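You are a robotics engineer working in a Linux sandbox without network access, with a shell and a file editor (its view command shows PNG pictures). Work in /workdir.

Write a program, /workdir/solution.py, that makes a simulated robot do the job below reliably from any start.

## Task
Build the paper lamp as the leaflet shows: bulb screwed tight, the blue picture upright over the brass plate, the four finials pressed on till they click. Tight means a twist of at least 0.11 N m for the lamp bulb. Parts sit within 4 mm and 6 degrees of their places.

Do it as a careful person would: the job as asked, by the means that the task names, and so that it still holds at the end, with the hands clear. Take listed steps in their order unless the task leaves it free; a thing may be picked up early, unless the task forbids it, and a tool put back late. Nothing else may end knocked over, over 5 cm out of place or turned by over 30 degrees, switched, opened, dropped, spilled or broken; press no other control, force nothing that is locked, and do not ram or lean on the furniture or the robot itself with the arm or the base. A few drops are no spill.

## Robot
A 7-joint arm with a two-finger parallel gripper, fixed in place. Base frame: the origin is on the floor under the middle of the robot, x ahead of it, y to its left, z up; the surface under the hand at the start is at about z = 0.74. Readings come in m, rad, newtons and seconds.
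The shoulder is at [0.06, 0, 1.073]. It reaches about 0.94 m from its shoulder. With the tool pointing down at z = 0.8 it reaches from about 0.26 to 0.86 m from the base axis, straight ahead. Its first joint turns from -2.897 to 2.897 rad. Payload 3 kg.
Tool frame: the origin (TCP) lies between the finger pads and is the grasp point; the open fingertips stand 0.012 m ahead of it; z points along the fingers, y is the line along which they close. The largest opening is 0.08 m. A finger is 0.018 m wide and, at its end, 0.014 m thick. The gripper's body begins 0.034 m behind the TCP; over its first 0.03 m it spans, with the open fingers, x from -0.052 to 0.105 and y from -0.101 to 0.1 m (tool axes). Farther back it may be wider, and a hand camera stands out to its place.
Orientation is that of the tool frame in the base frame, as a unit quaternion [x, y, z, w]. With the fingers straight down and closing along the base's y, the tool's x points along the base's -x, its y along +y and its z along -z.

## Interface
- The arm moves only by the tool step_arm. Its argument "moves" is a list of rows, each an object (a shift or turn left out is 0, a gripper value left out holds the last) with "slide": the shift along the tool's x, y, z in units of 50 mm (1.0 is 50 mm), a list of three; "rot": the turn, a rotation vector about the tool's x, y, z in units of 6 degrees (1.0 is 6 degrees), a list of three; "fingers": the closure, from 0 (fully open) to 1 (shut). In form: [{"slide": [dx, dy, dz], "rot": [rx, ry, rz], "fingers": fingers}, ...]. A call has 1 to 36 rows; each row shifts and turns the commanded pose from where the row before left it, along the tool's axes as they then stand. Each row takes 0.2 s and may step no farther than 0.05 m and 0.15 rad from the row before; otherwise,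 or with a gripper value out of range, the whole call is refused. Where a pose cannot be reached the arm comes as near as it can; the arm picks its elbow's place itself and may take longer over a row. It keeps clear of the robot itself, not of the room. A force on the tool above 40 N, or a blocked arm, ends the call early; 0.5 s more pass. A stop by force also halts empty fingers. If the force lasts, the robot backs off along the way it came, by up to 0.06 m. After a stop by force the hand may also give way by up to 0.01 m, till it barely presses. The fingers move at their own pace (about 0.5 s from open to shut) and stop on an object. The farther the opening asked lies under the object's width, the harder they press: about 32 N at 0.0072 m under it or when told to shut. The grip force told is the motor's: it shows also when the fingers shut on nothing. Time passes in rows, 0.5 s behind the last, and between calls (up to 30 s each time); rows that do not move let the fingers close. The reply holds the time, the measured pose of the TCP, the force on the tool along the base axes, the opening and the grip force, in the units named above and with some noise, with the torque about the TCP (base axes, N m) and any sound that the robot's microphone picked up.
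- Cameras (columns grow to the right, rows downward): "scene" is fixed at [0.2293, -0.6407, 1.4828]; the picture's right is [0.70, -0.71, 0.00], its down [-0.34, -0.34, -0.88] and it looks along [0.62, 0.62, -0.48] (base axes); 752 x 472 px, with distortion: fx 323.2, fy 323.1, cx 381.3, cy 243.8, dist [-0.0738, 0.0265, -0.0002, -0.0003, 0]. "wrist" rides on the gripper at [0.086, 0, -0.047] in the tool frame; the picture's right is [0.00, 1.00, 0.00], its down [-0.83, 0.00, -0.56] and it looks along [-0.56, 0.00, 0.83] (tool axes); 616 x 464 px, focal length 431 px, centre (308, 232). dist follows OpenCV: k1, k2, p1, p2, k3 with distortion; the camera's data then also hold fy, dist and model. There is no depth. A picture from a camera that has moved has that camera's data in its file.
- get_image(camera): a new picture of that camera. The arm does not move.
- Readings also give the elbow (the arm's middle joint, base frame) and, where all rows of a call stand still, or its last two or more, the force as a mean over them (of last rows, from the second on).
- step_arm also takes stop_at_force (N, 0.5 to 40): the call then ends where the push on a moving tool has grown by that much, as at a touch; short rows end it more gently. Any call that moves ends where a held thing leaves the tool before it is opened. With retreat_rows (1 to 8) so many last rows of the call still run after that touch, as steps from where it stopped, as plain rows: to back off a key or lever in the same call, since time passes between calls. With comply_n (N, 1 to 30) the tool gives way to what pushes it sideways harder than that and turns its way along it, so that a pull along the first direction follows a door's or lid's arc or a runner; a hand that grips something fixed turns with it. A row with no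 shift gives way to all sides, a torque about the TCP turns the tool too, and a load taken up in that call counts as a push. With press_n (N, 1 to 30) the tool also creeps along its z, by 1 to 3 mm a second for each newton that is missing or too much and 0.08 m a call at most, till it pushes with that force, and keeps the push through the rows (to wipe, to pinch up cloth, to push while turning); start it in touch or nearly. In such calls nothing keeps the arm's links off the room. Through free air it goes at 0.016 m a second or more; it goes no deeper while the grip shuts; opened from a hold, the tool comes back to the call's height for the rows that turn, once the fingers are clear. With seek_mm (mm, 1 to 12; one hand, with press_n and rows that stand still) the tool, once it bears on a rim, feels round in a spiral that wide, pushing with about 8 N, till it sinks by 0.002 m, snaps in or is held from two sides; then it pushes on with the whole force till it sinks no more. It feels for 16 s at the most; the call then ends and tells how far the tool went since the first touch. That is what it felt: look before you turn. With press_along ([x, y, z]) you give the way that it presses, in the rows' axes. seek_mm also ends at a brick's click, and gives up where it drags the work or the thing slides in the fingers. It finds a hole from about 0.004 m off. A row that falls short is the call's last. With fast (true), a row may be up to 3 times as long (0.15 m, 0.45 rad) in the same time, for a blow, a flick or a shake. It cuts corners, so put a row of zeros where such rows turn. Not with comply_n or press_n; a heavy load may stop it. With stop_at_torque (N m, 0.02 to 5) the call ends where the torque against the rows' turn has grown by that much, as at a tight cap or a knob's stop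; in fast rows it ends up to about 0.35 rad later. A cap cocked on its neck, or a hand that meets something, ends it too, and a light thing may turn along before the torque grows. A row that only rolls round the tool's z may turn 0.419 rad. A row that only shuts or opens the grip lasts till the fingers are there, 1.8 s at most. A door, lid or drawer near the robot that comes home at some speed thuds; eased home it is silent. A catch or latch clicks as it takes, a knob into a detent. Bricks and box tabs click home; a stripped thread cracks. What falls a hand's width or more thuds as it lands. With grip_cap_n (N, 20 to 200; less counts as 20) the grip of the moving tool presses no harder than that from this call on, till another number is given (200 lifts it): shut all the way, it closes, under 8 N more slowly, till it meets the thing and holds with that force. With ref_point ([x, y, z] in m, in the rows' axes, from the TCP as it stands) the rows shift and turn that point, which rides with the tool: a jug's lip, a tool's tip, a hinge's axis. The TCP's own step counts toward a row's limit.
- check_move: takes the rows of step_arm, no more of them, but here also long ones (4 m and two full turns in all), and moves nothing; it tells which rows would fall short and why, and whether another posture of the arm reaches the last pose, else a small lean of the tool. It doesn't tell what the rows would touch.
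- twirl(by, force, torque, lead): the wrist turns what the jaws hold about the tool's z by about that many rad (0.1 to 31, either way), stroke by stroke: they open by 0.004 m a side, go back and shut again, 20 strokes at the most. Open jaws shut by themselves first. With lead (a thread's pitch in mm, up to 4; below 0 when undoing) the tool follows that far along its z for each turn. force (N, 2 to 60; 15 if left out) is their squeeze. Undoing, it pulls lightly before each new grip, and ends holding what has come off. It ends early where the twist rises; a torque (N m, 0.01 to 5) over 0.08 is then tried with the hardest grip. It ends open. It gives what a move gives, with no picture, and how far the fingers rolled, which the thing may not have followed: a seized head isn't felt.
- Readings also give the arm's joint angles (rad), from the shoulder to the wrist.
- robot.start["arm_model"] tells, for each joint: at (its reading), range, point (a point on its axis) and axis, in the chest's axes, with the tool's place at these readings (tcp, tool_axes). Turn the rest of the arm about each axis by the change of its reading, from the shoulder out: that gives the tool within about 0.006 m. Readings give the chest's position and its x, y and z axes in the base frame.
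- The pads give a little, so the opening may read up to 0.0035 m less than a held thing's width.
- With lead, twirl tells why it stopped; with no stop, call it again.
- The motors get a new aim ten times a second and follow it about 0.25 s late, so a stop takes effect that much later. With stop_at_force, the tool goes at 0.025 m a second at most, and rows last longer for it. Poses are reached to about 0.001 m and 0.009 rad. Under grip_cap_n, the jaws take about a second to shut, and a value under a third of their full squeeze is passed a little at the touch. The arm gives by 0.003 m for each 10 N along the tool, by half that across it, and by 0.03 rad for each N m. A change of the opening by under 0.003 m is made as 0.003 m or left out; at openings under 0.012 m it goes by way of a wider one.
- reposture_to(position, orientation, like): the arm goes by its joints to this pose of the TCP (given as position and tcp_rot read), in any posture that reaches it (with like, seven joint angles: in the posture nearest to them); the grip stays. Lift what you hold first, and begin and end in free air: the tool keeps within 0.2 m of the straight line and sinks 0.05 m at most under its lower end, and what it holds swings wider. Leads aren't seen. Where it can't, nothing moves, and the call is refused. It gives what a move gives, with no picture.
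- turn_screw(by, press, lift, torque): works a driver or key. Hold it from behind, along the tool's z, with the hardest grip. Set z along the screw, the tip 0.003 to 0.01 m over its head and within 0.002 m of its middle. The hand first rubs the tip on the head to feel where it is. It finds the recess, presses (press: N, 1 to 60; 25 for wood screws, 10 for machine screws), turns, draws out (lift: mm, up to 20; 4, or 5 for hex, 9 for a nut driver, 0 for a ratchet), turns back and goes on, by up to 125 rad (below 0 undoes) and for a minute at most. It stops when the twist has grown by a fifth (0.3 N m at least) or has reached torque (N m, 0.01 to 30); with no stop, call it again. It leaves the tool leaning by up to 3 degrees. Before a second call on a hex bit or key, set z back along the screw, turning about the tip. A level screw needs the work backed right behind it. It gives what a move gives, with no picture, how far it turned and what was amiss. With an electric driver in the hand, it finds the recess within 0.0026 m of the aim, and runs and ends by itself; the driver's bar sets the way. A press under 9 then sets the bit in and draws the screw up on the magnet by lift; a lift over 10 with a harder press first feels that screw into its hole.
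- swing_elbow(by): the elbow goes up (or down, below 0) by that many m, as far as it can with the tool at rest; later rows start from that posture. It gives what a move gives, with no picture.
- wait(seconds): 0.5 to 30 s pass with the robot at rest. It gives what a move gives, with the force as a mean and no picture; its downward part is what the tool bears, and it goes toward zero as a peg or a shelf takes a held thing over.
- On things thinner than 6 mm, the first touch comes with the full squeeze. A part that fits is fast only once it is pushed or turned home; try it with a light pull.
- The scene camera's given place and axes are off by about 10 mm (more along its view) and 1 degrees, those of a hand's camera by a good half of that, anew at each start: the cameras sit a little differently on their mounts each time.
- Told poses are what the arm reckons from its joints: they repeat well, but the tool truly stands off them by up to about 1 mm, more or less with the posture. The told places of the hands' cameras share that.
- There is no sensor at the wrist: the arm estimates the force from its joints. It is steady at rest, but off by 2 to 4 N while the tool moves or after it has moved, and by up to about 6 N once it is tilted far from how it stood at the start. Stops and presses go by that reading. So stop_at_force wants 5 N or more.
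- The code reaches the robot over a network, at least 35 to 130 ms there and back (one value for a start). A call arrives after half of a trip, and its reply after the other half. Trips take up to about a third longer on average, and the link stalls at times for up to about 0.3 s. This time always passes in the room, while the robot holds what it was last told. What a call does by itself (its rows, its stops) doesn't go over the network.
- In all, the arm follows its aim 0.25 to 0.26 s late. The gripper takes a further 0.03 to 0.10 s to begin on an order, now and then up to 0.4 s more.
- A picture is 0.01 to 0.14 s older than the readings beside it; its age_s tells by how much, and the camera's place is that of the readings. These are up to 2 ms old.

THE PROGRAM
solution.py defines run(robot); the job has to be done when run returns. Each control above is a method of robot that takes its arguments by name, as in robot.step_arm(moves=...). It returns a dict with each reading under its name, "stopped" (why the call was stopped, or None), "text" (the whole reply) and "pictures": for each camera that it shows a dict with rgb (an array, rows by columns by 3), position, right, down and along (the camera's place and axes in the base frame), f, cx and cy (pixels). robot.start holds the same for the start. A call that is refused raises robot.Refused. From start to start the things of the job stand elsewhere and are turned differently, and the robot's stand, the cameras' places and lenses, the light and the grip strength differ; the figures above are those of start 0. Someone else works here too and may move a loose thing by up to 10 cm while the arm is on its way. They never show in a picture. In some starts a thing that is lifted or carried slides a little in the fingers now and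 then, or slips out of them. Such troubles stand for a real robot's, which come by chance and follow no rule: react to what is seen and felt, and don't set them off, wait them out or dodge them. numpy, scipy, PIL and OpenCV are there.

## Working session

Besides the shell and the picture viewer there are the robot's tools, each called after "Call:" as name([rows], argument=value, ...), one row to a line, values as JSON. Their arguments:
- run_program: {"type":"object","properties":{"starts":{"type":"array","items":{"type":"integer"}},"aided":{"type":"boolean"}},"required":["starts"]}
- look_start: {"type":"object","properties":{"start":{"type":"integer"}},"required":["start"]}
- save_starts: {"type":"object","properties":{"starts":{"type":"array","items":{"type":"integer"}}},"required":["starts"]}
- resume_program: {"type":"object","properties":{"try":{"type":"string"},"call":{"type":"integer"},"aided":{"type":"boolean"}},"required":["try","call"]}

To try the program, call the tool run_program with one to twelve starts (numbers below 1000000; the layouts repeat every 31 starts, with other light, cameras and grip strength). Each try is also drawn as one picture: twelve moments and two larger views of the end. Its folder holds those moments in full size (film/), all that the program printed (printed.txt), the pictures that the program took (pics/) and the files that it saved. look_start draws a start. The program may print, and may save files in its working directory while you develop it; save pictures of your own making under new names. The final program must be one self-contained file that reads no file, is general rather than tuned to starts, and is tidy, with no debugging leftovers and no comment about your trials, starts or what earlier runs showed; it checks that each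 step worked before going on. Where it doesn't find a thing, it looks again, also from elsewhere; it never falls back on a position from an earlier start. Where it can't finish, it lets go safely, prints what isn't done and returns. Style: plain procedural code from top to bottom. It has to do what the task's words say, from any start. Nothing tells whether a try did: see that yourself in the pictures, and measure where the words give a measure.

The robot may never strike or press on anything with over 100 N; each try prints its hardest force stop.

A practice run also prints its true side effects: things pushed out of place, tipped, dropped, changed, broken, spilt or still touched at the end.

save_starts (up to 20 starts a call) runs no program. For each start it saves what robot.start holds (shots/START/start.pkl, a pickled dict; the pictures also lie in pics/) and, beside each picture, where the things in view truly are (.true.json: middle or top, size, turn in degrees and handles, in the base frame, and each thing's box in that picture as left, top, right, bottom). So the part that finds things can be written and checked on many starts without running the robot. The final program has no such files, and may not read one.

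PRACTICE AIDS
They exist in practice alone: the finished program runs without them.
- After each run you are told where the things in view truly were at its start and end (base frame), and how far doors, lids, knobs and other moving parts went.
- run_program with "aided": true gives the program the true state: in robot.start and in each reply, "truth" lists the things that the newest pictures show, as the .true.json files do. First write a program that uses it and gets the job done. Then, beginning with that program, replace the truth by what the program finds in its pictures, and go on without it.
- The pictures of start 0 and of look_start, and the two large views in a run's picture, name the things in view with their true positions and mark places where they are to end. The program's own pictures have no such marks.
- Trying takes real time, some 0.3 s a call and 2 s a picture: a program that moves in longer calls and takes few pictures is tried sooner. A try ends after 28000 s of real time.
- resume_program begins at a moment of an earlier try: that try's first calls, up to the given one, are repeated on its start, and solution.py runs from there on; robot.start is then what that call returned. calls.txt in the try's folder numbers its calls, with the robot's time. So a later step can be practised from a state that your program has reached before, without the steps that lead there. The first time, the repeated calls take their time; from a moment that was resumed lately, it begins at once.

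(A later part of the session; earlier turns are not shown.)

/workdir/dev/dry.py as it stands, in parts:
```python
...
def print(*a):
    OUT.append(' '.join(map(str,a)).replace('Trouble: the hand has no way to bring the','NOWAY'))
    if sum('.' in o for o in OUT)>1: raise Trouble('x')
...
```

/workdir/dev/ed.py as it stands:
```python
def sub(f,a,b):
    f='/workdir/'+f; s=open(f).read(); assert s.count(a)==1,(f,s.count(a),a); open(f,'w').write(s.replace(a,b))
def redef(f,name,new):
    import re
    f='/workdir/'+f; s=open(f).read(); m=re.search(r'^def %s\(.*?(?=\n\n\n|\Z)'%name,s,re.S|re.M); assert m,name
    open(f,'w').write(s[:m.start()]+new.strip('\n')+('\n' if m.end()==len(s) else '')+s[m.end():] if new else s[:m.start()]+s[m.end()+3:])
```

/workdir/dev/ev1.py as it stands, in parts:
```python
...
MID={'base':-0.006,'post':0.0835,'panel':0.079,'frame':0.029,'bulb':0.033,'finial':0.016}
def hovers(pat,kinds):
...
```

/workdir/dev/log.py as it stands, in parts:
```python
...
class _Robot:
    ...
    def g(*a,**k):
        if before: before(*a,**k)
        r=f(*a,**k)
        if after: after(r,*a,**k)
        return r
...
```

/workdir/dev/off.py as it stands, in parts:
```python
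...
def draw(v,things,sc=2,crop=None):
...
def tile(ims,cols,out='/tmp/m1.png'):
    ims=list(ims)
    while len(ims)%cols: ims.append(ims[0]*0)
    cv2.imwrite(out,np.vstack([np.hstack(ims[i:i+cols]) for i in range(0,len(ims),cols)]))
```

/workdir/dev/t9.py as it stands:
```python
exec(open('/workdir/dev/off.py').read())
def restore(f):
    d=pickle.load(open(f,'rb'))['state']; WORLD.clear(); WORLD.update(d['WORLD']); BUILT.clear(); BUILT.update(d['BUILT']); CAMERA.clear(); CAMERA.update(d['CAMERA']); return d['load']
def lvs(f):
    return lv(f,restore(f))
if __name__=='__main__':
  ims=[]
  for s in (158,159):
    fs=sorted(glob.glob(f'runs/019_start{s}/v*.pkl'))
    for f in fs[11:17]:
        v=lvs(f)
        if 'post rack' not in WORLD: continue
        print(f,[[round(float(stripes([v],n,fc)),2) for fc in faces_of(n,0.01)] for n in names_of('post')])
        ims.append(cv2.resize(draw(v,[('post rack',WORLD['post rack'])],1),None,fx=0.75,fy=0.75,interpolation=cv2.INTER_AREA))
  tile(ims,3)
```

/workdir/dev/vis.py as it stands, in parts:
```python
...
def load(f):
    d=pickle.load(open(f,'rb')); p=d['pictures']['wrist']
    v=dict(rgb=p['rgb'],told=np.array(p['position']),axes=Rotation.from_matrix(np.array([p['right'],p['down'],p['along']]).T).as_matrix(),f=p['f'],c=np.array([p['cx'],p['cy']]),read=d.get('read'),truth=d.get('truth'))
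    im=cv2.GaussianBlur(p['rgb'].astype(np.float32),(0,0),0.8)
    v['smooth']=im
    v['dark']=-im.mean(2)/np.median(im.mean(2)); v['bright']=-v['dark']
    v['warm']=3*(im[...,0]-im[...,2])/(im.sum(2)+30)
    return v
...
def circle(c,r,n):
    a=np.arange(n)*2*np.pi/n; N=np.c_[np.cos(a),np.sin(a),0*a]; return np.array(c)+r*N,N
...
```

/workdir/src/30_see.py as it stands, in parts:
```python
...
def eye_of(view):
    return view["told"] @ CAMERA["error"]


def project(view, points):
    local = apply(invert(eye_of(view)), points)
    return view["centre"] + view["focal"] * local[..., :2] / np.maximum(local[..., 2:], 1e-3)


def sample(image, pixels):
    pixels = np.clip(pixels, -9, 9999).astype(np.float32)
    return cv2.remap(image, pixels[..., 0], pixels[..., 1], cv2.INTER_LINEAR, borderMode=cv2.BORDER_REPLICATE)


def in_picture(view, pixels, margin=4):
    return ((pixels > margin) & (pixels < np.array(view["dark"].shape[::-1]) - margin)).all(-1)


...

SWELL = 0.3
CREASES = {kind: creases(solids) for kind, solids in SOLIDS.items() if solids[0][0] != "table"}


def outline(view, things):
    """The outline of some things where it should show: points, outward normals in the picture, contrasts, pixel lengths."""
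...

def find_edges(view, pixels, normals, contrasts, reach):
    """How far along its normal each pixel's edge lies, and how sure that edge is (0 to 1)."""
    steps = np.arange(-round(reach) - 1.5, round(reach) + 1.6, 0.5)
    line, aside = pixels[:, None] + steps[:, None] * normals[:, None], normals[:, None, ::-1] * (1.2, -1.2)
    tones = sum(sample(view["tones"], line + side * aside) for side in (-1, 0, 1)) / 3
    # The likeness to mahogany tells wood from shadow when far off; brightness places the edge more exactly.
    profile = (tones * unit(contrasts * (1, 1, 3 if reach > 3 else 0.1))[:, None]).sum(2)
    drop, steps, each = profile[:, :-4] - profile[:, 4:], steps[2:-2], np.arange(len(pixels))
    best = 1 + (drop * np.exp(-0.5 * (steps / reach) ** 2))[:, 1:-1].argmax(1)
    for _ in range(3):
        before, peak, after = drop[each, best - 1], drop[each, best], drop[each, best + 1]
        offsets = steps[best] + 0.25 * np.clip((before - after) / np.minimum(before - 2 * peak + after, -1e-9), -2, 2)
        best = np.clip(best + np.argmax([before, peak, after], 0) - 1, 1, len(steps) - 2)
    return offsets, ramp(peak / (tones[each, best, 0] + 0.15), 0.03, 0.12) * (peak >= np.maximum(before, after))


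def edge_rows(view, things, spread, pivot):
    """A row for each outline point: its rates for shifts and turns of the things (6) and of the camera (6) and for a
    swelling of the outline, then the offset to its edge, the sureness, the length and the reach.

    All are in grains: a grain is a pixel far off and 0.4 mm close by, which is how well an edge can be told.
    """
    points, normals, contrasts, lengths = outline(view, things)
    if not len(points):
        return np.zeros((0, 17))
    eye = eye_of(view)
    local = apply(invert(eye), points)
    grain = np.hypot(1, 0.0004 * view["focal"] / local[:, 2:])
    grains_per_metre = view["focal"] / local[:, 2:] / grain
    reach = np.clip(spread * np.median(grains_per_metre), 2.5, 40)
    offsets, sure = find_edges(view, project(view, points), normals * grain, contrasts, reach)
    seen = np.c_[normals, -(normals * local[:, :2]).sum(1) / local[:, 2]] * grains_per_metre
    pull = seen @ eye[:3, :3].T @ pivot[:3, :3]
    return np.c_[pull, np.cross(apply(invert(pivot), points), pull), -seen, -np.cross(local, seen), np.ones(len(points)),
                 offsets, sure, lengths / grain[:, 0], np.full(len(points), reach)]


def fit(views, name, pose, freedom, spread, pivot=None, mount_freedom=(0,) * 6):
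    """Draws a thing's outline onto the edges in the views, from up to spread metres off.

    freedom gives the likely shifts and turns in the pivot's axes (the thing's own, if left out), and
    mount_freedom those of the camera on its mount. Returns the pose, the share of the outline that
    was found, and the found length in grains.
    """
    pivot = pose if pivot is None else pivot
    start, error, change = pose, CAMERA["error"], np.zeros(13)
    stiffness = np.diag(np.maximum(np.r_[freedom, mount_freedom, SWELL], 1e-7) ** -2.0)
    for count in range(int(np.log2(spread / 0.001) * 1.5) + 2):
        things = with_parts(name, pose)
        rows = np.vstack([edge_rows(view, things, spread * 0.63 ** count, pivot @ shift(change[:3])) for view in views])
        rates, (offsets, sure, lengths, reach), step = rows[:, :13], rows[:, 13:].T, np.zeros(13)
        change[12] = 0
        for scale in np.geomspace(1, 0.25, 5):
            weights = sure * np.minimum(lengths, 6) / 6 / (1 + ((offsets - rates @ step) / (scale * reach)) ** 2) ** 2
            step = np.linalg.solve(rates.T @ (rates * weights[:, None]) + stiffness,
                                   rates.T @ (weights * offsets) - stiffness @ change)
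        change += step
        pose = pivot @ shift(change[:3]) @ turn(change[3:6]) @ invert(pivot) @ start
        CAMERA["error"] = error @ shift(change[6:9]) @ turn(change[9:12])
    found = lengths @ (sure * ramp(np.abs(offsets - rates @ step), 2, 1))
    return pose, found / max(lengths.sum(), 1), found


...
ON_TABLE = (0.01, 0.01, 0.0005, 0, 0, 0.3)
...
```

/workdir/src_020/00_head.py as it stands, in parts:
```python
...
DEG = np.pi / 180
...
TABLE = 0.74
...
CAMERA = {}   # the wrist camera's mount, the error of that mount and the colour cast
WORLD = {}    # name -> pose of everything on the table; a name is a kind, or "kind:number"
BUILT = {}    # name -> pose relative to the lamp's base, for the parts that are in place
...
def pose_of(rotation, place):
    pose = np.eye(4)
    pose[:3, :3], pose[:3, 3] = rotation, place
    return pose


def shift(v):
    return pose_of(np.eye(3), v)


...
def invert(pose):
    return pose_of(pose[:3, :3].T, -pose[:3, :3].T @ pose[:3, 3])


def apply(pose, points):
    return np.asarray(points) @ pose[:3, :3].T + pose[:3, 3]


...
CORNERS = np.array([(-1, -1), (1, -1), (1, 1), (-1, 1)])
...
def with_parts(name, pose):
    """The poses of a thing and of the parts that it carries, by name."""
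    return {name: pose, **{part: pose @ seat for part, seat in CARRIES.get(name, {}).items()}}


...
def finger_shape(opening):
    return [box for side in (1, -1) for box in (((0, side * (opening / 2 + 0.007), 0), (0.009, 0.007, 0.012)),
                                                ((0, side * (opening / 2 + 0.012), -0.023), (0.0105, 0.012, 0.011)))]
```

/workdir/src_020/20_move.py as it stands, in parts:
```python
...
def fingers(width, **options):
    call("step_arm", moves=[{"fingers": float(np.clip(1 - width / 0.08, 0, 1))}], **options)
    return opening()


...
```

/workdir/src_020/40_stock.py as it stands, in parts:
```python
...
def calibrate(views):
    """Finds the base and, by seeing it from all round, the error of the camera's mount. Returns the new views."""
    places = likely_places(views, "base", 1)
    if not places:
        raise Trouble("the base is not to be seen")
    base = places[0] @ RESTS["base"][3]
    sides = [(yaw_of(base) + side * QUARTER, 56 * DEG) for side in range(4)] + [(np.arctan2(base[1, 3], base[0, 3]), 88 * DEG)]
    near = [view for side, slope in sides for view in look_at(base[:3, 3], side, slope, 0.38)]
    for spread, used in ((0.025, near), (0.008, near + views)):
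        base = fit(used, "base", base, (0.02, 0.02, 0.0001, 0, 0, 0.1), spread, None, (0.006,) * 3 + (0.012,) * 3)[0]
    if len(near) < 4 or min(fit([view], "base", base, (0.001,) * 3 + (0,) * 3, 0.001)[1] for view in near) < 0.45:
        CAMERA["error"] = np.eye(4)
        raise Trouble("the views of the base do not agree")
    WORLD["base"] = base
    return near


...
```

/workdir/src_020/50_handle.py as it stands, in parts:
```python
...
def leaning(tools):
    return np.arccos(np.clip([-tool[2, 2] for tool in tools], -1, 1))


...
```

```bash
cd /workdir && python3 /tmp/e2.py post v | head -38 | sed 's/  */ /g' | cut -c1-140
```

```text
167/v135 [1. 0. 0.93 0.93 0.93] [-0.1 -1.7 0.1] [-0.1 0.4 1.2] [-0.1 0.4 1.2] [-0.1 0.4 1.1]
167/v153 [0.99 0. 0.96 0.96 0.96] [-0.5 -0.8 -0.7] [-0.5 0.7 0.7] [-0.4 0.7 0.6] [-0.2 0.7 0.5]
167/v170 [0.99 0. 0.95 0.95 0.95] [ 0.3 -0.6 -0.2] [ 0.3 -0.4 0.2] [ 0.3 -0.4 0.3] [ 0.3 -0.4 0.3]
167/v187 [0.99 0. 0.89 0.89 0.89] [ 0.6 0.3 -0.8] [ 0.6 -0.2 -0.7] [ 0.6 -0.2 -0.7] [ 0.6 -0.2 -0.8]
168/v109 [0.87 0. 0.93 0.94 0.94] [ 1.2 0.2 -1.2] [ 1.2 -0.4 -2.5] [ 1.2 -0.4 -2.4] [ 1.2 -0.4 -2.3]
168/v126 [0.83 0. 0.91 0.92 0.92] [ 0.8 0.4 -1. ] [ 0.7 0.1 -3.2] [ 0.6 0.1 -2.9] [ 0.6 0.1 -2.8]
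168/v143 [0.97 0. 0.94 0.93 0.93] [ 1.2 0.5 -1.7] [ 1.2 0.4 -3.3] [ 1.1 0.4 -3.2] [ 1.1 0.4 -3.1]
168/v160 [0.97 0. 0.84 0.79 0.8 ] [-0.3 0.2 -1.9] [-0.3 -0.2 -1. ] [-0.1 -0.2 -1.3] [-0.1 -0.2 -1.4]
169/v106 [0.86 0. 0.87 0.89 0.89] [ 3.1 -0.3 -1.5] [ 3.1 0.2 -2. ] [ 2.9 0.2 -1.9] [ 2.7 0.2 -1.9]
169/v123 [0.81 0. 0.82 0.82 0.87] [ 2.6 0. -1.3] [ 2.6 0.4 -1. ] [ 2.5 0.4 -1. ] [ 1.9 0.5 -1. ]
169/v140 [0.89 0. 0.93 0.93 0.93] [ 3.1 -0.2 -1.1] [ 3.1 0.6 -2.4] [ 3.1 0.6 -2.4] [ 3.2 0.6 -2.4]
169/v157 [0.96 0. 0.92 0.92 0.92] [ 1.5 -0.1 -1.7] [ 1.5 -0.5 -0.9] [ 1.5 -0.5 -0.9] [ 1.5 -0.5 -0.9]
170/v091 [0.88 0. 0.83 0.85 0.83] [0.6 0.1 0. ] [ 0.6 -1.1 0.4] [ 0.9 -1.2 -0.3] [ 1.3 -1.2 -2.4]
170/v127 [0.8 0. 0.75 0.75 0.78] [ 0.5 0.1 -0.3] [ 0.5 -0.2 1.4] [ 0.6 -0.2 1. ] [ 0.7 -0.2 0.9]
170/v144 [0.98 0. 0.78 0.8 0.81] [ 0.3 0.4 -0.2] [ 0.3 -0.3 -0.2] [ 0.5 -0.3 -4.1] [ 0.6 -0.3 -4.1]
171/v125 [0.87 0. 0.96 0.96 0.96] [ 1.2 0.5 -0.6] [ 1.2 -0.6 0.7] [ 1.3 -0.6 0.5] [ 1.4 -0.6 0.5]
171/v142 [0.75 0. 0.9 0.94 0.94] [ 0.3 -0.4 -1.1] [ 0.3 -0.6 0.7] [ 0.5 -0.6 0. ] [ 0.6 -0.6 -0.1]
171/v159 [0.99 0. 0.92 0.91 0.9 ] [-0.1 -0.7 -0.2] [-0.1 -0.8 0.8] [ 0.1 -0.8 0.6] [ 0.2 -0.8 0.6]
171/v176 [0.97 0. 0.79 0.8 0.8 ] [-0.1 -0.2 -1.2] [-0.1 -0.6 -0.8] [ 0. -0.6 -1. ] [ 0.1 -0.6 -1. ]
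173/v159 [0.87 0. 0.96 0.96 0.96] [ 0.8 0.1 -1.8] [ 0.8 0.3 -1.2] [ 0.8 0.3 -1.3] [ 0.9 0.3 -1.4]
173/v176 [0.93 0. 0.97 0.97 0.96] [ 0.5 -0.6 -0.9] [ 0.5 -0.3 -0.6] [ 0.6 -0.3 -0.8] [ 0.7 -0.3 -1. ]
173/v221 [0.98 0. 0.95 0.94 0.95] [ 0.8 -0.2 -1. ] [0.8 0.3 0.7] [0.9 0.3 0.6] [ 1. 0.3 -0.1]
174/v125 [0.88 0. 0.88 0.88 0.88] [ 1.7 -0. -2. ] [ 1.7 0.3 -3.5] [ 1.7 0.3 -3.5] [ 1.7 0.3 -3.5]
174/v142 [0.89 0. 0.85 0.85 0.85] [ 1.3 -0.1 -1.3] [ 1.3 -0.1 -2.2] [ 1.4 -0.1 -2.3] [ 1.5 -0.1 -2.4]
174/v159 [1. 0. 0.85 0.85 0.85] [ 1.7 -0.1 -2.1] [ 1.7 0. -3. ] [ 1.8 0. -3.1] [ 1.8 0. -3.2]
174/v178 [0.95 0. 0.73 0.74 0.81] [ 1.9 -0.3 -1.5] [ 1.9 0.1 -6.2] [ 2. 0.1 -6.2] [ 2.7 0.1 -6.2]
175/v129 [0.94 0. 0.91 0.91 0.91] [ 0.9 -1.5 -1.4] [ 0.9 -0.4 -1.9] [ 0.8 -0.4 -1.8] [ 0.8 -0.4 -1.6]
175/v146 [0.89 0. 0.92 0.93 0.91] [ 1.5 -0.8 -1.7] [ 1.5 0.2 -4. ] [ 1.4 0.2 -3.7] [ 1.3 0.3 -3.4]
175/v163 [0.93 0. 0.91 0.91 0.91] [ 1.7 -0.6 -0.8] [ 1.7 0.5 -1. ] [ 1.7 0.5 -1.1] [ 1.8 0.5 -1.1]
175/v180 [0.96 0. 0.9 0.91 0.91] [-0.1 -0.7 -1. ] [-0.1 -0.1 -0.1] [-0. -0.1 -0.3] [ 0.1 -0.1 -0.3]
177/v121 [0.97 0. 0.9 0.93 0.93] [-0.2 0.7 -1.8] [-0.2 0.6 1.4] [0. 0.6 1. ] [0.2 0.6 0.7]
177/v138 [1. 0. 0.85 0.85 0.86] [-0.1 1.4 -1.1] [-0.1 0.3 1.8] [0.1 0.3 1.4] [0.2 0.3 1.2]
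177/v155 [0.93 0. 0.85 0.85 0.85] [-1.1 0.8 -1.5] [-1.1 -0.1 0.3] [-0.9 -0.1 -0. ] [-0.9 -0.1 -0.2]
177/v172 [0.99 0. 0.94 0.94 0.93] [-0.2 1.4 -1.7] [-0.2 0.5 -1.3] [-0.2 0.5 -1.2] [-0. 0.5 -1.1]
178/v110 [1. 0. 0.93 0.92 0.91] [-1.5 -0. -1.9] [-1.5 1.1 2.1] [-1.2 1.1 1.6] [-1.1 1.1 1.3]
178/v127 [0.79 0. 0.74 0.77 0.77] [-1.7 0.4 -1.3] [-1.6 0.5 -0.3] [-1.2 0.5 -0.6] [-1.1 0.5 -0.3]
178/v145 [0.99 0. 0.8 0.81 0.82] [-0.3 -0.9 -1.4] [-0.3 -0.3 0.6] [-0.2 -0.3 0.4] [-0.2 -0.3 0.4]
178/v162 [0.97 0. 0.64 0.74 0.77] [-2.4 0.1 -0.7] [-2.4 0. -0.3] [-2.1 0.2 -0.4] [-2. 0.2 -0.6]
```

```bash
cd /workdir && cat > /tmp/e3.py <<'E'
exec(open('/workdir/dev/ev1.py').read())
ims=[]
for f,v,tl,tb in hovers('runs/020_start1[67][984]',['post']):
    name,held=v['load']; P0=v['tool']@held; tool=v['tool']
    lev=pose_of(np.c_[np.cross(tool[:3,1],Z),tool[:3,1],Z],tool[:3,3])
    B,s,l=fit([v],'base',WORLD['base'],ON_TABLE,0.004,shift(WORLD['base'][:3,3]))
    e=CAMERA['error']
    print(f[14:22],'base',((apply(B,Z*MID['base'])-tb)@lev[:3,:3]*1000).round(1),'post',((apply(P0,Z*MID['post'])-tl)@lev[:3,:3]*1000).round(1),'lean %.0f'%(leaning([tool])[0]/DEG),'cam',(e[:3,3]*1000).round(1),(Rotation.from_matrix(e[:3,:3]).as_rotvec()/DEG).round(2))
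    if f[14:22] in('169/v106','169/v140','174/v178','178/v162'): WORLD.update(with_parts('base',B)); ims.append(draw(v,[('base',B),(name,P0)],2)[0:640,300:1000])
tile(ims,2)
E
python3 /tmp/e3.py
```

```text
168/v109 base [-0.8  0.7 -0.1] post [ 0.5  1.  -1.2] lean 0 cam [-2.5 -1.2  6.5] [-0.66  0.07  0.13]
168/v126 base [ 0.   0.5 -0.3] post [ 0.8  0.8 -1. ] lean 0 cam [-2.5 -1.2  6.5] [-0.66  0.07  0.13]
168/v143 base [-0.4  0.4 -0.2] post [ 0.7  1.  -1.7] lean 0 cam [-2.5 -1.2  6.5] [-0.66  0.07  0.13]
168/v160 base [-0.8  0.3  0.2] post [-1.1  0.5 -1.9] lean 0 cam [-2.5 -1.2  6.5] [-0.66  0.07  0.13]
169/v106 base [-1.2 -0.1  0.5] post [ 1.9 -0.4 -1.5] lean 0 cam [  1.3   5.9 -17.6] [-0.22  0.38  0.29]
169/v123 base [-1.4  0.1  0.4] post [ 1.2  0.1 -1.3] lean 15 cam [  1.3   5.9 -17.6] [-0.22  0.38  0.29]
169/v140 base [-2.4 -0.5  1. ] post [ 0.7 -0.7 -1.1] lean 15 cam [  1.3   5.9 -17.6] [-0.22  0.38  0.29]
169/v157 base [-1.2 -1.   1.2] post [ 0.3 -1.1 -1.7] lean 30 cam [  1.3   5.9 -17.6] [-0.22  0.38  0.29]
174/v125 base [-1.1  0.2  0.1] post [ 0.6  0.2 -2. ] lean 0 cam [  4.3  -3.6 -20.8] [-0.01  0.1  -0.21]
174/v142 base [-1.2  0.5 -0.1] post [ 0.1  0.4 -1.3] lean 0 cam [  4.3  -3.6 -20.8] [-0.01  0.1  -0.21]
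174/v159 base [-1.   0.  -0.3] post [ 0.7 -0.1 -2.1] lean 0 cam [  4.3  -3.6 -20.8] [-0.01  0.1  -0.21]
174/v178 base [-2.2 -0.4  0.5] post [-0.2 -0.7 -1.5] lean 15 cam [  4.3  -3.6 -20.8] [-0.01  0.1  -0.21]
178/v110 base [ 0.9  0.7 -0.3] post [-0.6  0.7 -1.9] lean 15 cam [-4.6 -1.1 -1.6] [-0.73  0.12 -0.28]
178/v127 base [-0.1 -1.  -0.6] post [-1.8 -0.6 -1.3] lean 17 cam [-4.6 -1.1 -1.6] [-0.73  0.12 -0.28]
178/v145 base [1.2 0.8 0. ] post [ 0.9 -0.1 -1.4] lean 15 cam [-4.6 -1.1 -1.6] [-0.73  0.12 -0.28]
178/v162 base [ 0.2 -1.8  0.1] post [-2.2 -1.7 -0.7] lean 32 cam [-4.6 -1.1 -1.6] [-0.73  0.12 -0.28]
```

```bash
cd /workdir && cat > /tmp/e4.py <<'E'
exec(open('/workdir/dev/ev1.py').read())
ims=[]
for d,n in ((168,None),(169,None),(177,None)):
    fs=sorted(glob.glob(f'runs/020_start{d}/v*.pkl'))
    k=0
    for f in fs[7:]:
        CAMERA.clear(); ld=restore(f); v=lv(f,ld)
        if ld or 'base' not in WORLD: continue
        if (k==0 and v['opening']>0.07) or (k==1 and 0.03<v['opening']<0.06):
            im=cv2.resize(np.ascontiguousarray(v['rgb'][:,:,::-1]),None,fx=2,fy=2,interpolation=cv2.INTER_CUBIC); im=(255*(im/255)**0.6).astype(np.uint8)
            for c,h in finger_shape(v['opening'])[::2]:
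                P=np.array([(*co,s) for co in CORNERS for s in(-1,1)])*h+c
                for q in project(v,apply(v['tool'],P)): cv2.circle(im,tuple(int(a) for a in (q+0.5)*2-0.5),3,(0,0,255),-1)
            ims.append(im[-220:]); k+=1
        if k==2: break
cv2.imwrite('/tmp/m1.png',np.vstack(ims))
E
python3 /tmp/e4.py && echo ok
```

```text
ok
```

View /tmp/m1.png

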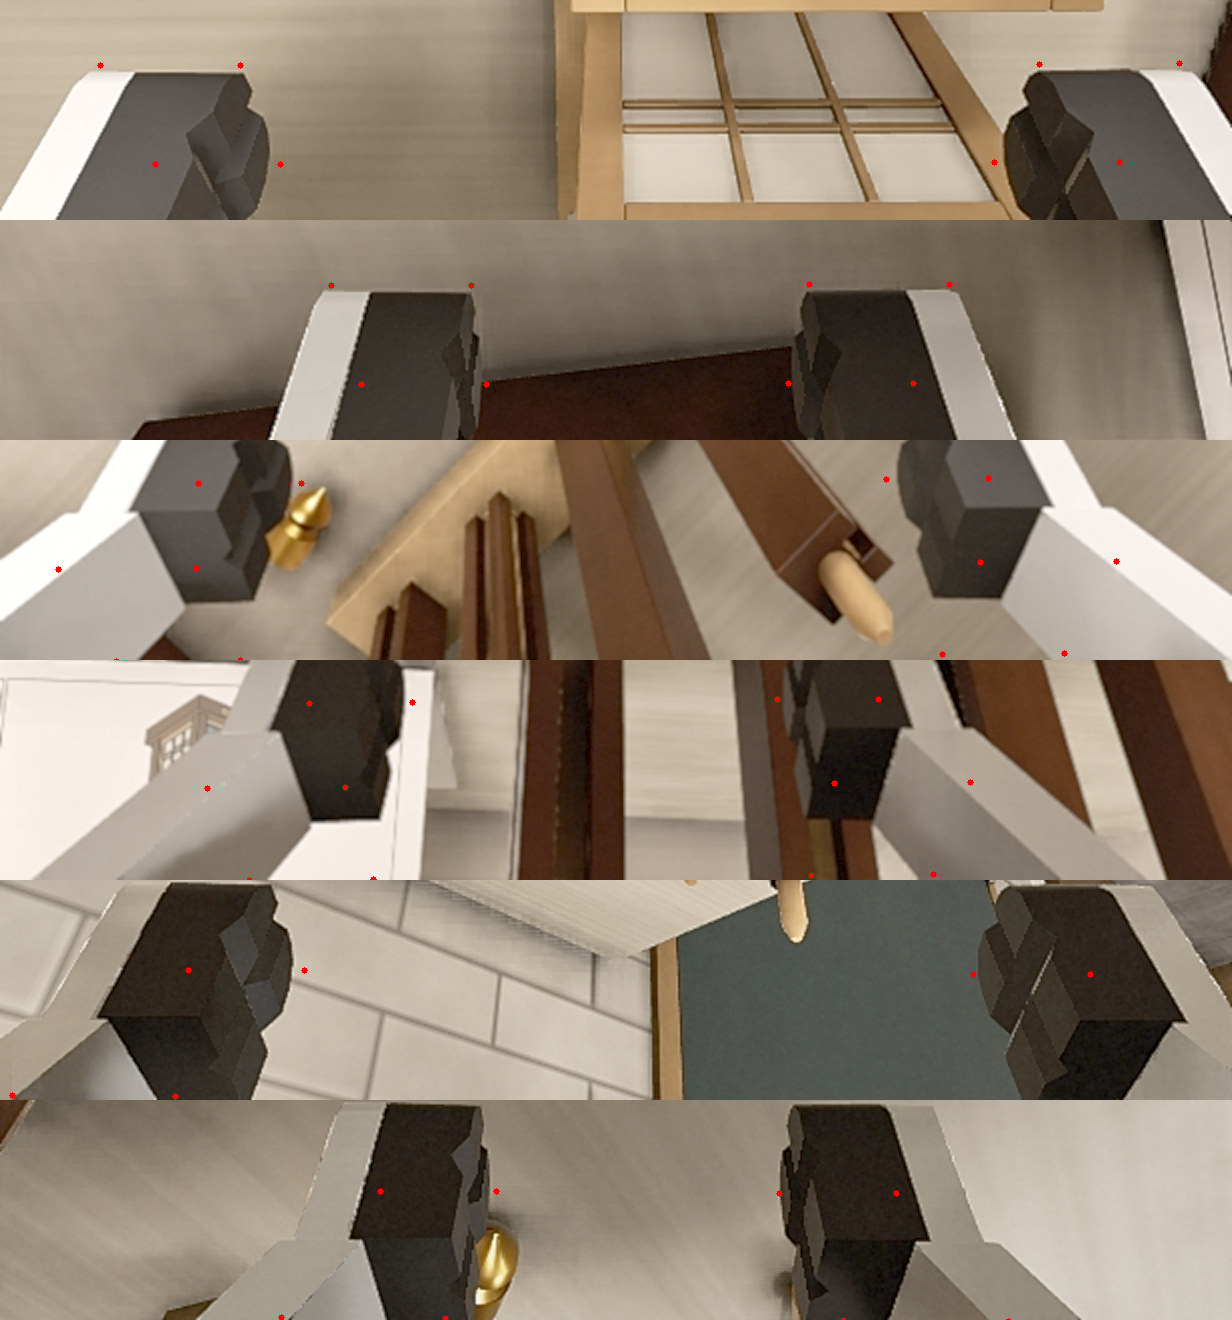

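```bash
cd /workdir && cat > /tmp/e5.py <<'E'
exec(open('/workdir/dev/ev1.py').read())
for d in sorted(glob.glob('runs/020*')+glob.glob('runs/019*')):
    fs=sorted(glob.glob(d+'/v*.pkl')); CAMERA.clear()
    if not glob.glob(d+'/stock.pk'): continue
    CAMERA.update(pickle.load(open(d+'/stock.pk','rb'))['CAMERA'])
    vs=[lv(f) for f in fs[:12]]; g=np.median([v['tones'][...,0] for v in vs],0); v=vs[0]; w=np.mean([v['opening'] for v in vs])
    out=[]
    for s in(-1,1):
        # top edge
        P=apply(v['tool'],[(0.009,s*(w/2+y),0.012) for y in np.linspace(0.003,0.008,8)]); px=project(v,P)
        st=np.arange(-12,12,0.25); pr=sample(g.astype(np.float32),px[:,None]+st[:,None]*(0,1)).mean(0); mid=(pr[:8].mean()+pr[-8:].mean())/2; o=np.interp(-mid,-np.minimum.accumulate(pr),st)
        z=apply(invert(eye_of(v)),P)[0,2]; out.append(o*z/v['focal']*1000)
        P=apply(v['tool'],[(-0.009,s*w/2,0.012)]); px=project(v,P)[0]; z=apply(invert(eye_of(v)),P)[0,2]
        st=np.arange(-15,15,0.25); rows=px+np.arange(-15,8)[:,None]*(0,1); pr=sample(g.astype(np.float32),rows[:,None]+st[:,None]*(s,0)).min(0); mid=(pr[:8].mean()+pr[-8:].mean())/2
        out.append(np.interp(-mid,-np.minimum.accumulate(pr),st)*z/v['focal']*1000)
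    e=CAMERA['error']; print(d[-3:],'top %.2f %.2f'%(out[0],out[2]),'in %.2f lat %.2f'%((out[1]+out[3])/2,(out[3]-out[1])/2),'w %.2f'%(w*1000),'f %.1f'%v['focal'],v['centre'],(e[:3,3]*1000).round(1),(Rotation.from_matrix(e[:3,:3]).as_rotvec()/DEG).round(2))
E
python3 /tmp/e5.py
```

```text
157 top 2.10 2.23 in 0.72 lat -1.01 w 80.00 f 431.4 [307.5 231.5] [-1.6  0.7 -0.1] [-0.37  0.59  0.43]
160 top -2.37 -2.37 in 1.18 lat 0.55 w 79.90 f 431.4 [307.5 231.5] [ 2.1 -1.3  6.6] [-0.48 -0.04  0.43]
161 top 1.09 1.14 in 1.17 lat -0.59 w 80.00 f 431.4 [307.5 231.5] [-4.4 -7.2  2.9] [ 0.33  0.13 -0.04]
162 top 1.58 1.54 in 0.77 lat 1.02 w 79.90 f 431.4 [307.5 231.5] [10.7 -4.1  9. ] [ 0.07 -0.21  0.38]
163 top -2.87 -2.85 in 0.91 lat 0.52 w 80.00 f 431.4 [307.5 231.5] [ -0.1   3.2 -11.2] [ 0.39 -0.52 -0.29]
164 top 1.85 -2.52 in 1.04 lat 1.13 w 79.90 f 431.4 [307.5 231.5] [-3.7  3.   1. ] [0.49 0.13 0.49]
165 top 0.99 0.97 in 1.08 lat -1.14 w 79.90 f 431.4 [307.5 231.5] [10.7 -4.9  2.3] [-0.15  0.07  0.63]
166 top -0.33 -0.38 in 0.58 lat -0.01 w 80.00 f 431.4 [307.5 231.5] [ 1.2 -1.1 -5.8] [-0.49  0.22 -0.03]
167 top 1.07 1.31 in 0.64 lat -0.19 w 79.90 f 431.4 [307.5 231.5] [ 6.1 -4.8 -8.7] [-0.08  0.01 -0.17]
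168 top 0.65 0.60 in 1.20 lat -0.17 w 79.90 f 431.4 [307.5 231.5] [-2.5 -1.2  6.5] [-0.66  0.07  0.13]
169 top 1.57 1.78 in 1.45 lat 0.08 w 80.00 f 431.4 [307.5 231.5] [  1.3   5.9 -17.6] [-0.22  0.38  0.29]
170 top 0.78 0.23 in 1.51 lat 0.08 w 80.00 f 431.4 [307.5 231.5] [-6.4  6.8 -0.6] [-0.52 -0.16  0.37]
171 top 1.75 1.79 in 0.92 lat -0.32 w 80.00 f 431.4 [307.5 231.5] [-3.8 -3.6 -6.2] [-0.6   0.18 -0.07]
172 top 1.18 1.01 in 0.86 lat 1.48 w 80.00 f 431.4 [307.5 231.5] [-0.4 -3.2  4. ] [-0.12 -0.1   0.31]
173 top 1.54 1.58 in 1.09 lat -0.15 w 80.00 f 431.4 [307.5 231.5] [-3.4 -1.5 14.9] [0.43 0.09 0.18]
174 top 1.35 1.28 in 1.64 lat 0.20 w 80.10 f 431.4 [307.5 231.5] [  4.3  -3.6 -20.8] [-0.01  0.1  -0.21]
175 top 1.85 2.02 in 1.16 lat 0.86 w 79.90 f 431.4 [307.5 231.5] [-4.5  1.6 -6.8] [ 0.06 -0.19  0.14]
176 top 1.23 1.37 in 1.19 lat 0.57 w 80.10 f 431.4 [307.5 231.5] [ 1.3  2.4 -7.6] [0.09 0.49 0.74]
177 top 1.25 1.04 in 1.05 lat -0.47 w 80.10 f 431.4 [307.5 231.5] [-1.4  3.1 -0.2] [-0.81 -0.42 -0.04]
178 top 2.02 1.72 in 0.87 lat 0.33 w 79.90 f 431.4 [307.5 231.5] [-4.6 -1.1 -1.6] [-0.73  0.12 -0.28]
```

```bash
cd /workdir && cat > /tmp/e6.py <<'E'
exec(open('/workdir/dev/ev1.py').read())
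ims=[]
for d in ('019_start160','019_start163','019_start164','019_start166','020_start170','020_start173','019_start162'):
    d='runs/'+d
    fs=sorted(glob.glob(d+'/v*.pkl')); CAMERA.clear()
    CAMERA.update(pickle.load(open(d+'/stock.pk','rb'))['CAMERA'])
    vs=[lv(f) for f in fs[:12]]; g=np.median([v['rgb'] for v in vs],0).astype(np.uint8); v=vs[0]
    im=cv2.resize(np.ascontiguousarray(g[:,:,::-1]),None,fx=2,fy=2,interpolation=cv2.INTER_CUBIC)
    for c,h in finger_shape(v['opening'])[::2]:
        P=np.array([(*co,s) for co in CORNERS for s in(-1,1)])*h+c
        for q in project(v,apply(v['tool'],P)): cv2.circle(im,tuple(int(a) for a in (q+0.5)*2-0.5),3,(0,0,255),-1)
    r=int(project(v,apply(v['tool'],(0.009,0,0.012)))[1]*2)
    im=cv2.copyMakeBorder(im,0,200,0,0,0); ims.append(im[r-30:r+130])
cv2.imwrite('/tmp/m1.png',np.vstack(ims))
E
python3 /tmp/e6.py && echo ok
```

```text
ok
```

View /tmp/m1.png

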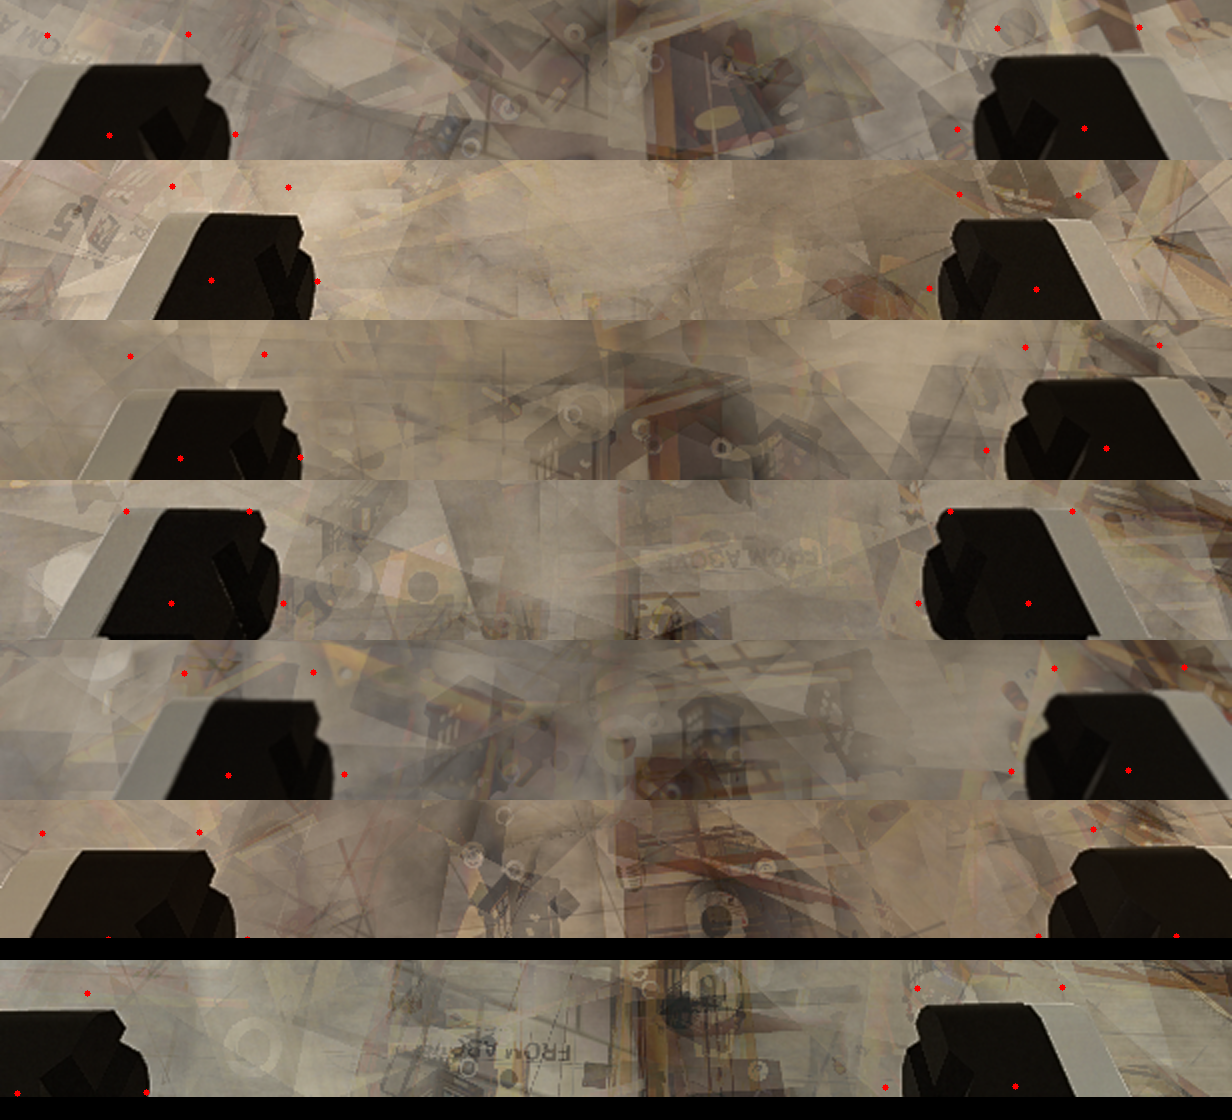

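```bash
cd /workdir && cat > /tmp/e7.py <<'E'
exec(open('/workdir/dev/ev1.py').read())
R=[]
for d in sorted(glob.glob('runs/020*')+glob.glob('runs/019*')):
    fs=sorted(glob.glob(d+'/v*.pkl')); CAMERA.clear()
    if not glob.glob(d+'/stock.pk'): continue
    CAMERA.update(pickle.load(open(d+'/stock.pk','rb'))['CAMERA']); rows=[]; tops=[]
    for f in fs:
        v=lv(f); w=v['opening']
        if FAKE.d['state']['load'] and w>0.01: continue
        def meas(P,n,reach):
            P=apply(v['tool'],P); px=project(v,P)
            if not in_picture(v,px,3).all(): return np.nan
            z=apply(invert(eye_of(v)),P)[:,2].mean(); o,s=find_edges(v,px,np.tile(n,(len(P),1)),np.tile([-1.,0,0],(len(P),1)),reach)
            return np.median(o)*z/v['focal']*1000 if s.min()>0.9 else np.nan
        seam=[meas([(0.009,s*(w/2+0.010),z) for z in (0.003,0.004,0.005,0.006)],np.array([s,0.]),14) for s in(-1,1)]
        top=[meas([(0.009,s*(w/2+y),0.0105) for y in (0.004,0.005,0.006)],np.array([0,-1.]),14) for s in(-1,1)]
        rows.append((w*1000,np.mean(seam),(seam[1]-seam[0])/2,np.mean(top)))
    a=np.array(rows); ok=np.isfinite(a[:,1])
    if ok.sum()<3: print(d[-3:],'none'); continue
    # seam offset = y0 + k*(w/2+10)
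    A=np.c_[np.ones(ok.sum()),a[ok,0]/2+10]; c=np.linalg.lstsq(A,a[ok,1],rcond=None)[0] if np.ptp(a[ok,0])>20 else (np.nan,np.nan)
    R.append((c[0],c[1]*92,np.nanmedian(a[:,2]),np.nanmedian(a[:,3]),np.nanmedian(a[a[:,0]>75,1])))
    print(d[-3:],ok.sum(),'y0 %.2f along %.2f lat %.2f top %.2f seam80 %.2f'%R[-1],'sd lat %.2f top %.2f'%(np.nanstd(a[:,2]),np.nanstd(a[:,3])))
print(np.nanmean(R,0),np.nanstd(R,0))
E
python3 /tmp/e7.py 2>&1 | grep -v Warn
```

```text
157 36 y0 nan along nan lat -1.08 top -1.06 seam80 -1.05 sd lat 0.04 top 0.14
160 14 y0 nan along nan lat 0.68 top -1.45 seam80 -0.82 sd lat 0.03 top 0.34
161 none
162 none
163 14 y0 nan along nan lat 0.42 top -1.79 seam80 -1.15 sd lat 0.01 top 0.36
164 14 y0 nan along nan lat 1.03 top -2.24 seam80 -1.30 sd lat 0.61 top 0.70
165 none
166 36 y0 nan along nan lat 0.04 top 1.59 seam80 0.08 sd lat 0.02 top 0.18
167 56 y0 -0.66 along 0.22 lat -0.21 top 0.13 seam80 -0.51 sd lat 0.07 top 0.21
168 54 y0 -0.55 along 1.71 lat -0.16 top 0.69 seam80 0.39 sd lat 0.03 top 0.20
169 53 y0 -0.69 along 1.76 lat 0.10 top -0.51 seam80 0.27 sd lat 0.05 top 0.28
170 39 y0 -0.83 along 0.76 lat -0.07 top -1.55 seam80 -0.42 sd lat 0.03 top 0.69
171 63 y0 -0.52 along 0.17 lat -0.44 top -0.48 seam80 -0.42 sd lat 0.03 top 0.33
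172 25 y0 -0.77 along 0.92 lat 1.53 top 0.27 seam80 -0.27 sd lat 0.03 top 0.12
173 none
174 64 y0 -0.80 along 2.51 lat 0.26 top -0.02 seam80 0.57 sd lat 0.03 top 0.16
175 51 y0 -0.58 along 0.48 lat 0.72 top -0.78 seam80 -0.29 sd lat 0.03 top 0.38
176 42 y0 -0.66 along 1.34 lat 0.62 top -0.06 seam80 0.06 sd lat 0.03 top 0.15
177 42 y0 -0.57 along 1.19 lat -0.44 top 0.06 seam80 0.06 sd lat 0.03 top 0.28
178 53 y0 -0.59 along -0.21 lat 0.31 top -0.61 seam80 -0.68 sd lat 0.04 top 0.23
[-0.6549  0.9865  0.2063 -0.4883 -0.3422] [0.101  0.7766 0.6149 0.9543 0.5417]
```

```bash
cd /workdir && cat > /tmp/e1.py <<'E'
import sys; sys.path.insert(0,'/workdir/dev')
from ed import *
sub('src/30_see.py','def edge_rows(view, things, spread, pivot):','def edge_rows(view, edges, spread, pivot):')
sub('src/30_see.py','    points, normals, contrasts, lengths = outline(view, things)\n    if not len','    points, normals, contrasts, lengths = edges\n    if not len')
sub('src/30_see.py','def find_edges(','''def pad_outline(view):
    """Like outline, for the black pads on the fingers: their ends, and the seams where they meet the fingers."""
    ends = [(0.009, side * (view["opening"] / 2 + y), PADTOP, 0, -1) for side in (1, -1) for y in np.linspace(0.003, 0.007, 6)]
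    seams = [(0.009, side * (view["opening"] / 2 + 0.00935), z, side, 0) for side in (1, -1) for z in np.linspace(0.002, 0.006, 6)]
    rows = np.array(ends + seams)
    rows = rows[in_picture(view, project(view, apply(view["tool"], rows[:, :3])))]
    return apply(view["tool"], rows[:, :3]), rows[:, 3:], np.tile(-X, (len(rows), 1)), np.full(len(rows), 12.0)


def find_edges(''')
sub('src/30_see.py','SWELL = 0.3\n','SWELL = 0.3\nPADTOP = 0.0099\n')
sub('src/30_see.py','''        rows = np.vstack([edge_rows(view, things, spread * 0.63 ** count, pivot @ shift(change[:3])) for view in views])
''','''        rows = np.vstack([edge_rows(view, outline(view, things), spread * 0.63 ** count, pivot @ shift(change[:3])) for view in views])
        if any(mount_freedom) and spread < 0.01:
            pads = np.vstack([edge_rows(view, pad_outline(view), spread * 0.63 ** count, pivot) for view in views])
            pads[:, [0, 1, 2, 3, 4, 5, 12]] = 0
            rows = np.vstack([rows, pads, pads, pads])
''')
sub('src/40_stock.py','(0.02, 0.02, 0.0001, 0, 0, 0.1), spread, None, (0.006,) * 3 + (0.012,) * 3)','(0.02, 0.02, ZF, 0, 0, 0.1), spread, None, (0.01,) * 3 + (0.012,) * 3)')
sub('src/30_see.py','SWELL = 0.3\n','SWELL = 0.3\nZF = 0.0001\n')
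E
python3 /tmp/e1.py; cat > dev/recal.py <<'E'
exec(open('/workdir/dev/ev1.py').read())
def recal(d):
    fs=sorted(glob.glob(d+'/v*.pkl')); CAMERA.clear(); s=pickle.load(open(d+'/stock.pk','rb')); CAMERA.update(s['CAMERA'])
    WORLD.clear(); BUILT.clear(); WORLD['table']=shift(Z*TABLE); vs=[lv(f) for f in fs[:12]]; b=s['WORLD']['base'].copy(); b[2,3]=0.773
    b,sh,_=fit(vs,'base',b,(0.02,0.02,ZF,0,0,0.1),0.008,None,(0.01,)*3+(0.012,)*3)
    return CAMERA['error'],b,sh,s['CAMERA']['error']
E
cat > /tmp/e8.py <<'E'
exec(open('/workdir/dev/recal.py').read())
PADTOP=float(sys.argv[1])/1000; ZF=float(sys.argv[2])/1000
cal={}
for d in sorted(glob.glob('runs/020*')):
    e,b,sh,e0=recal(d); cal[d[-3:]]=e; c=invert(e0)@e
    if len(sys.argv)>3: print(d[-3:],(c[:3,3]*1000).round(1),(Rotation.from_matrix(c[:3,:3]).as_rotvec()/DEG).round(2),'z %.1f'%(b[2,3]*1000),round(sh,2))
pickle.dump(cal,open('/tmp/cal.pk','wb'))
S={'z+y':(0.0001,0.0003,0.004,0.002,0.0005,0.0005),'z+y+x':(0.001,0.0003,0.004,0.002,0.0005,0.0005)}
for kind in ('post','panel'):
  res={k:[] for k in ['base','none',*S,'abs']}
  for f,v,tl,tb in hovers('runs/020*',[kind]):
    CAMERA['error']=cal[f[14:17]]
    name,held=v['load']; P0=v['tool']@held; tool=v['tool']; tip=-Z*0.016*(kind=='post')
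    if np.abs(apply(P0,Z*MID[kind])-tl).max()>0.0037: continue
    lev=pose_of(np.c_[np.cross(tool[:3,1],Z),tool[:3,1],Z],tool[:3,3]); lev[:3,:3]=Rotation.from_matrix(lev[:3,:3]).as_matrix()
    B=WORLD['base'].copy(); B[2,3]=0.773
    B,s,l=fit([v],'base',B,(0.01,0.01,0.00001,0,0,0.3),0.004,shift(B[:3,3])); eb=apply(B,Z*MID['base'])-tb
    true_tip=tl+P0[:3,:3]@(tip-Z*MID[kind]); res['base'].append(eb@lev[:3,:3]*1000)
    for k,fr in [('none',None),*S.items()]:
        P=P0 if fr is None else fit([v],name,P0,fr,0.008,lev)[0]
        res[k].append((apply(P,tip)-true_tip-eb*(1,1,0))@lev[:3,:3]*1000)
    res['abs'].append((apply(P,tip)-true_tip)@lev[:3,:3]*1000)
  for k in res: a=np.array(res[k]); print(kind,k,len(a),'mean',a.mean(0).round(2),'sd',a.std(0).round(2),'max',np.abs(a).max(0).round(1))
E
python3 /tmp/e8.py 9.9 0.1 v
```

```text
167 [ 0.1  0.7 -0.4] [ 0.09 -0.02 -0.09] z 773.1 0.96
168 [0.3 1.7 0.5] [ 0.22 -0.04  0.03] z 773.2 0.93
169 [-0.3  0.5  1.9] [ 0.08  0.04 -0.07] z 773.0 0.91
170 [ 0.1 -0.9  1.6] [-0.11 -0.01  0.05] z 773.0 0.94
171 [0.6 0.2 0.4] [ 0.03 -0.08  0.01] z 773.1 0.93
172 [-1.9  0.9 -0.1] [0.12 0.22 0.02] z 773.1 0.93
173 [0.3 0.6 0.2] [ 0.08 -0.04 -0.01] z 773.1 0.9
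174 [-0.5  1.5  1.9] [0.19 0.06 0.  ] z 773.1 0.92
175 [-1.  0.  1.] [ 0.01  0.12 -0.09] z 773.0 0.91
176 [-0.9  0.9  0.8] [ 0.14  0.12 -0.07] z 773.0 0.92
177 [0.7 0.9 0.7] [ 0.12 -0.08  0.04] z 773.1 0.95
178 [-0.3 -0.1  0.2] [-0.02  0.04  0.07] z 773.1 0.96
post base 38 mean [ 0.21  0.13 -0.  ] sd [0.48 0.82 0.  ] max [1.4 1.8 0. ]
post none 38 mean [-0.03 -0.02 -1.14] sd [0.95 0.55 0.58] max [2.3 1.6 2.1]
post z+y 38 mean [-0.02  0.    0.  ] sd [0.95 0.51 1.4 ] max [2.3 1.1 3.4]
post z+y+x 38 mean [ 0.51  0.01 -0.85] sd [0.74 0.51 1.48] max [2.3 1.1 5.7]
post abs 38 mean [ 0.72  0.14 -0.85] sd [0.64 0.81 1.49] max [1.9 1.6 5.7]
panel base 28 mean [ 0.43 -0.07 -0.  ] sd [0.89 1.04 0.  ] max [3.4 2.1 0. ]
panel none 28 mean [ 0.11 -0.11  0.41] sd [1.11 0.61 0.45] max [2.5 1.5 1.3]
panel z+y 28 mean [ 0.11  0.02 -0.66] sd [1.11 0.66 1.03] max [2.5 1.4 2.8]
panel z+y+x 28 mean [ 0.13  0.03 -0.64] sd [0.94 0.66 0.98] max [2.5 1.4 2.8]
panel abs 28 mean [ 0.57 -0.04 -0.64] sd [0.96 0.74 0.98] max [3.4 1.6 2.8]
```

```bash
cd /workdir && cat > /tmp/e9.py <<'E'
exec(open('/workdir/dev/ev1.py').read())
cal=pickle.load(open('/tmp/cal.pk','rb')); ims=[]
for f,v,tl,tb in hovers('runs/020*',['post']):
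    if f[14:22] not in('174/v178','175/v146','177/v121','170/v144'): continue
    CAMERA['error']=cal[f[14:17]]; name,held=v['load']; P0=v['tool']@held
    ims.append(draw(v,[(name,P0)],2)[:,470:770])
tile(ims,4)
E
python3 /tmp/e9.py && echo ok
```

```text
ok
```

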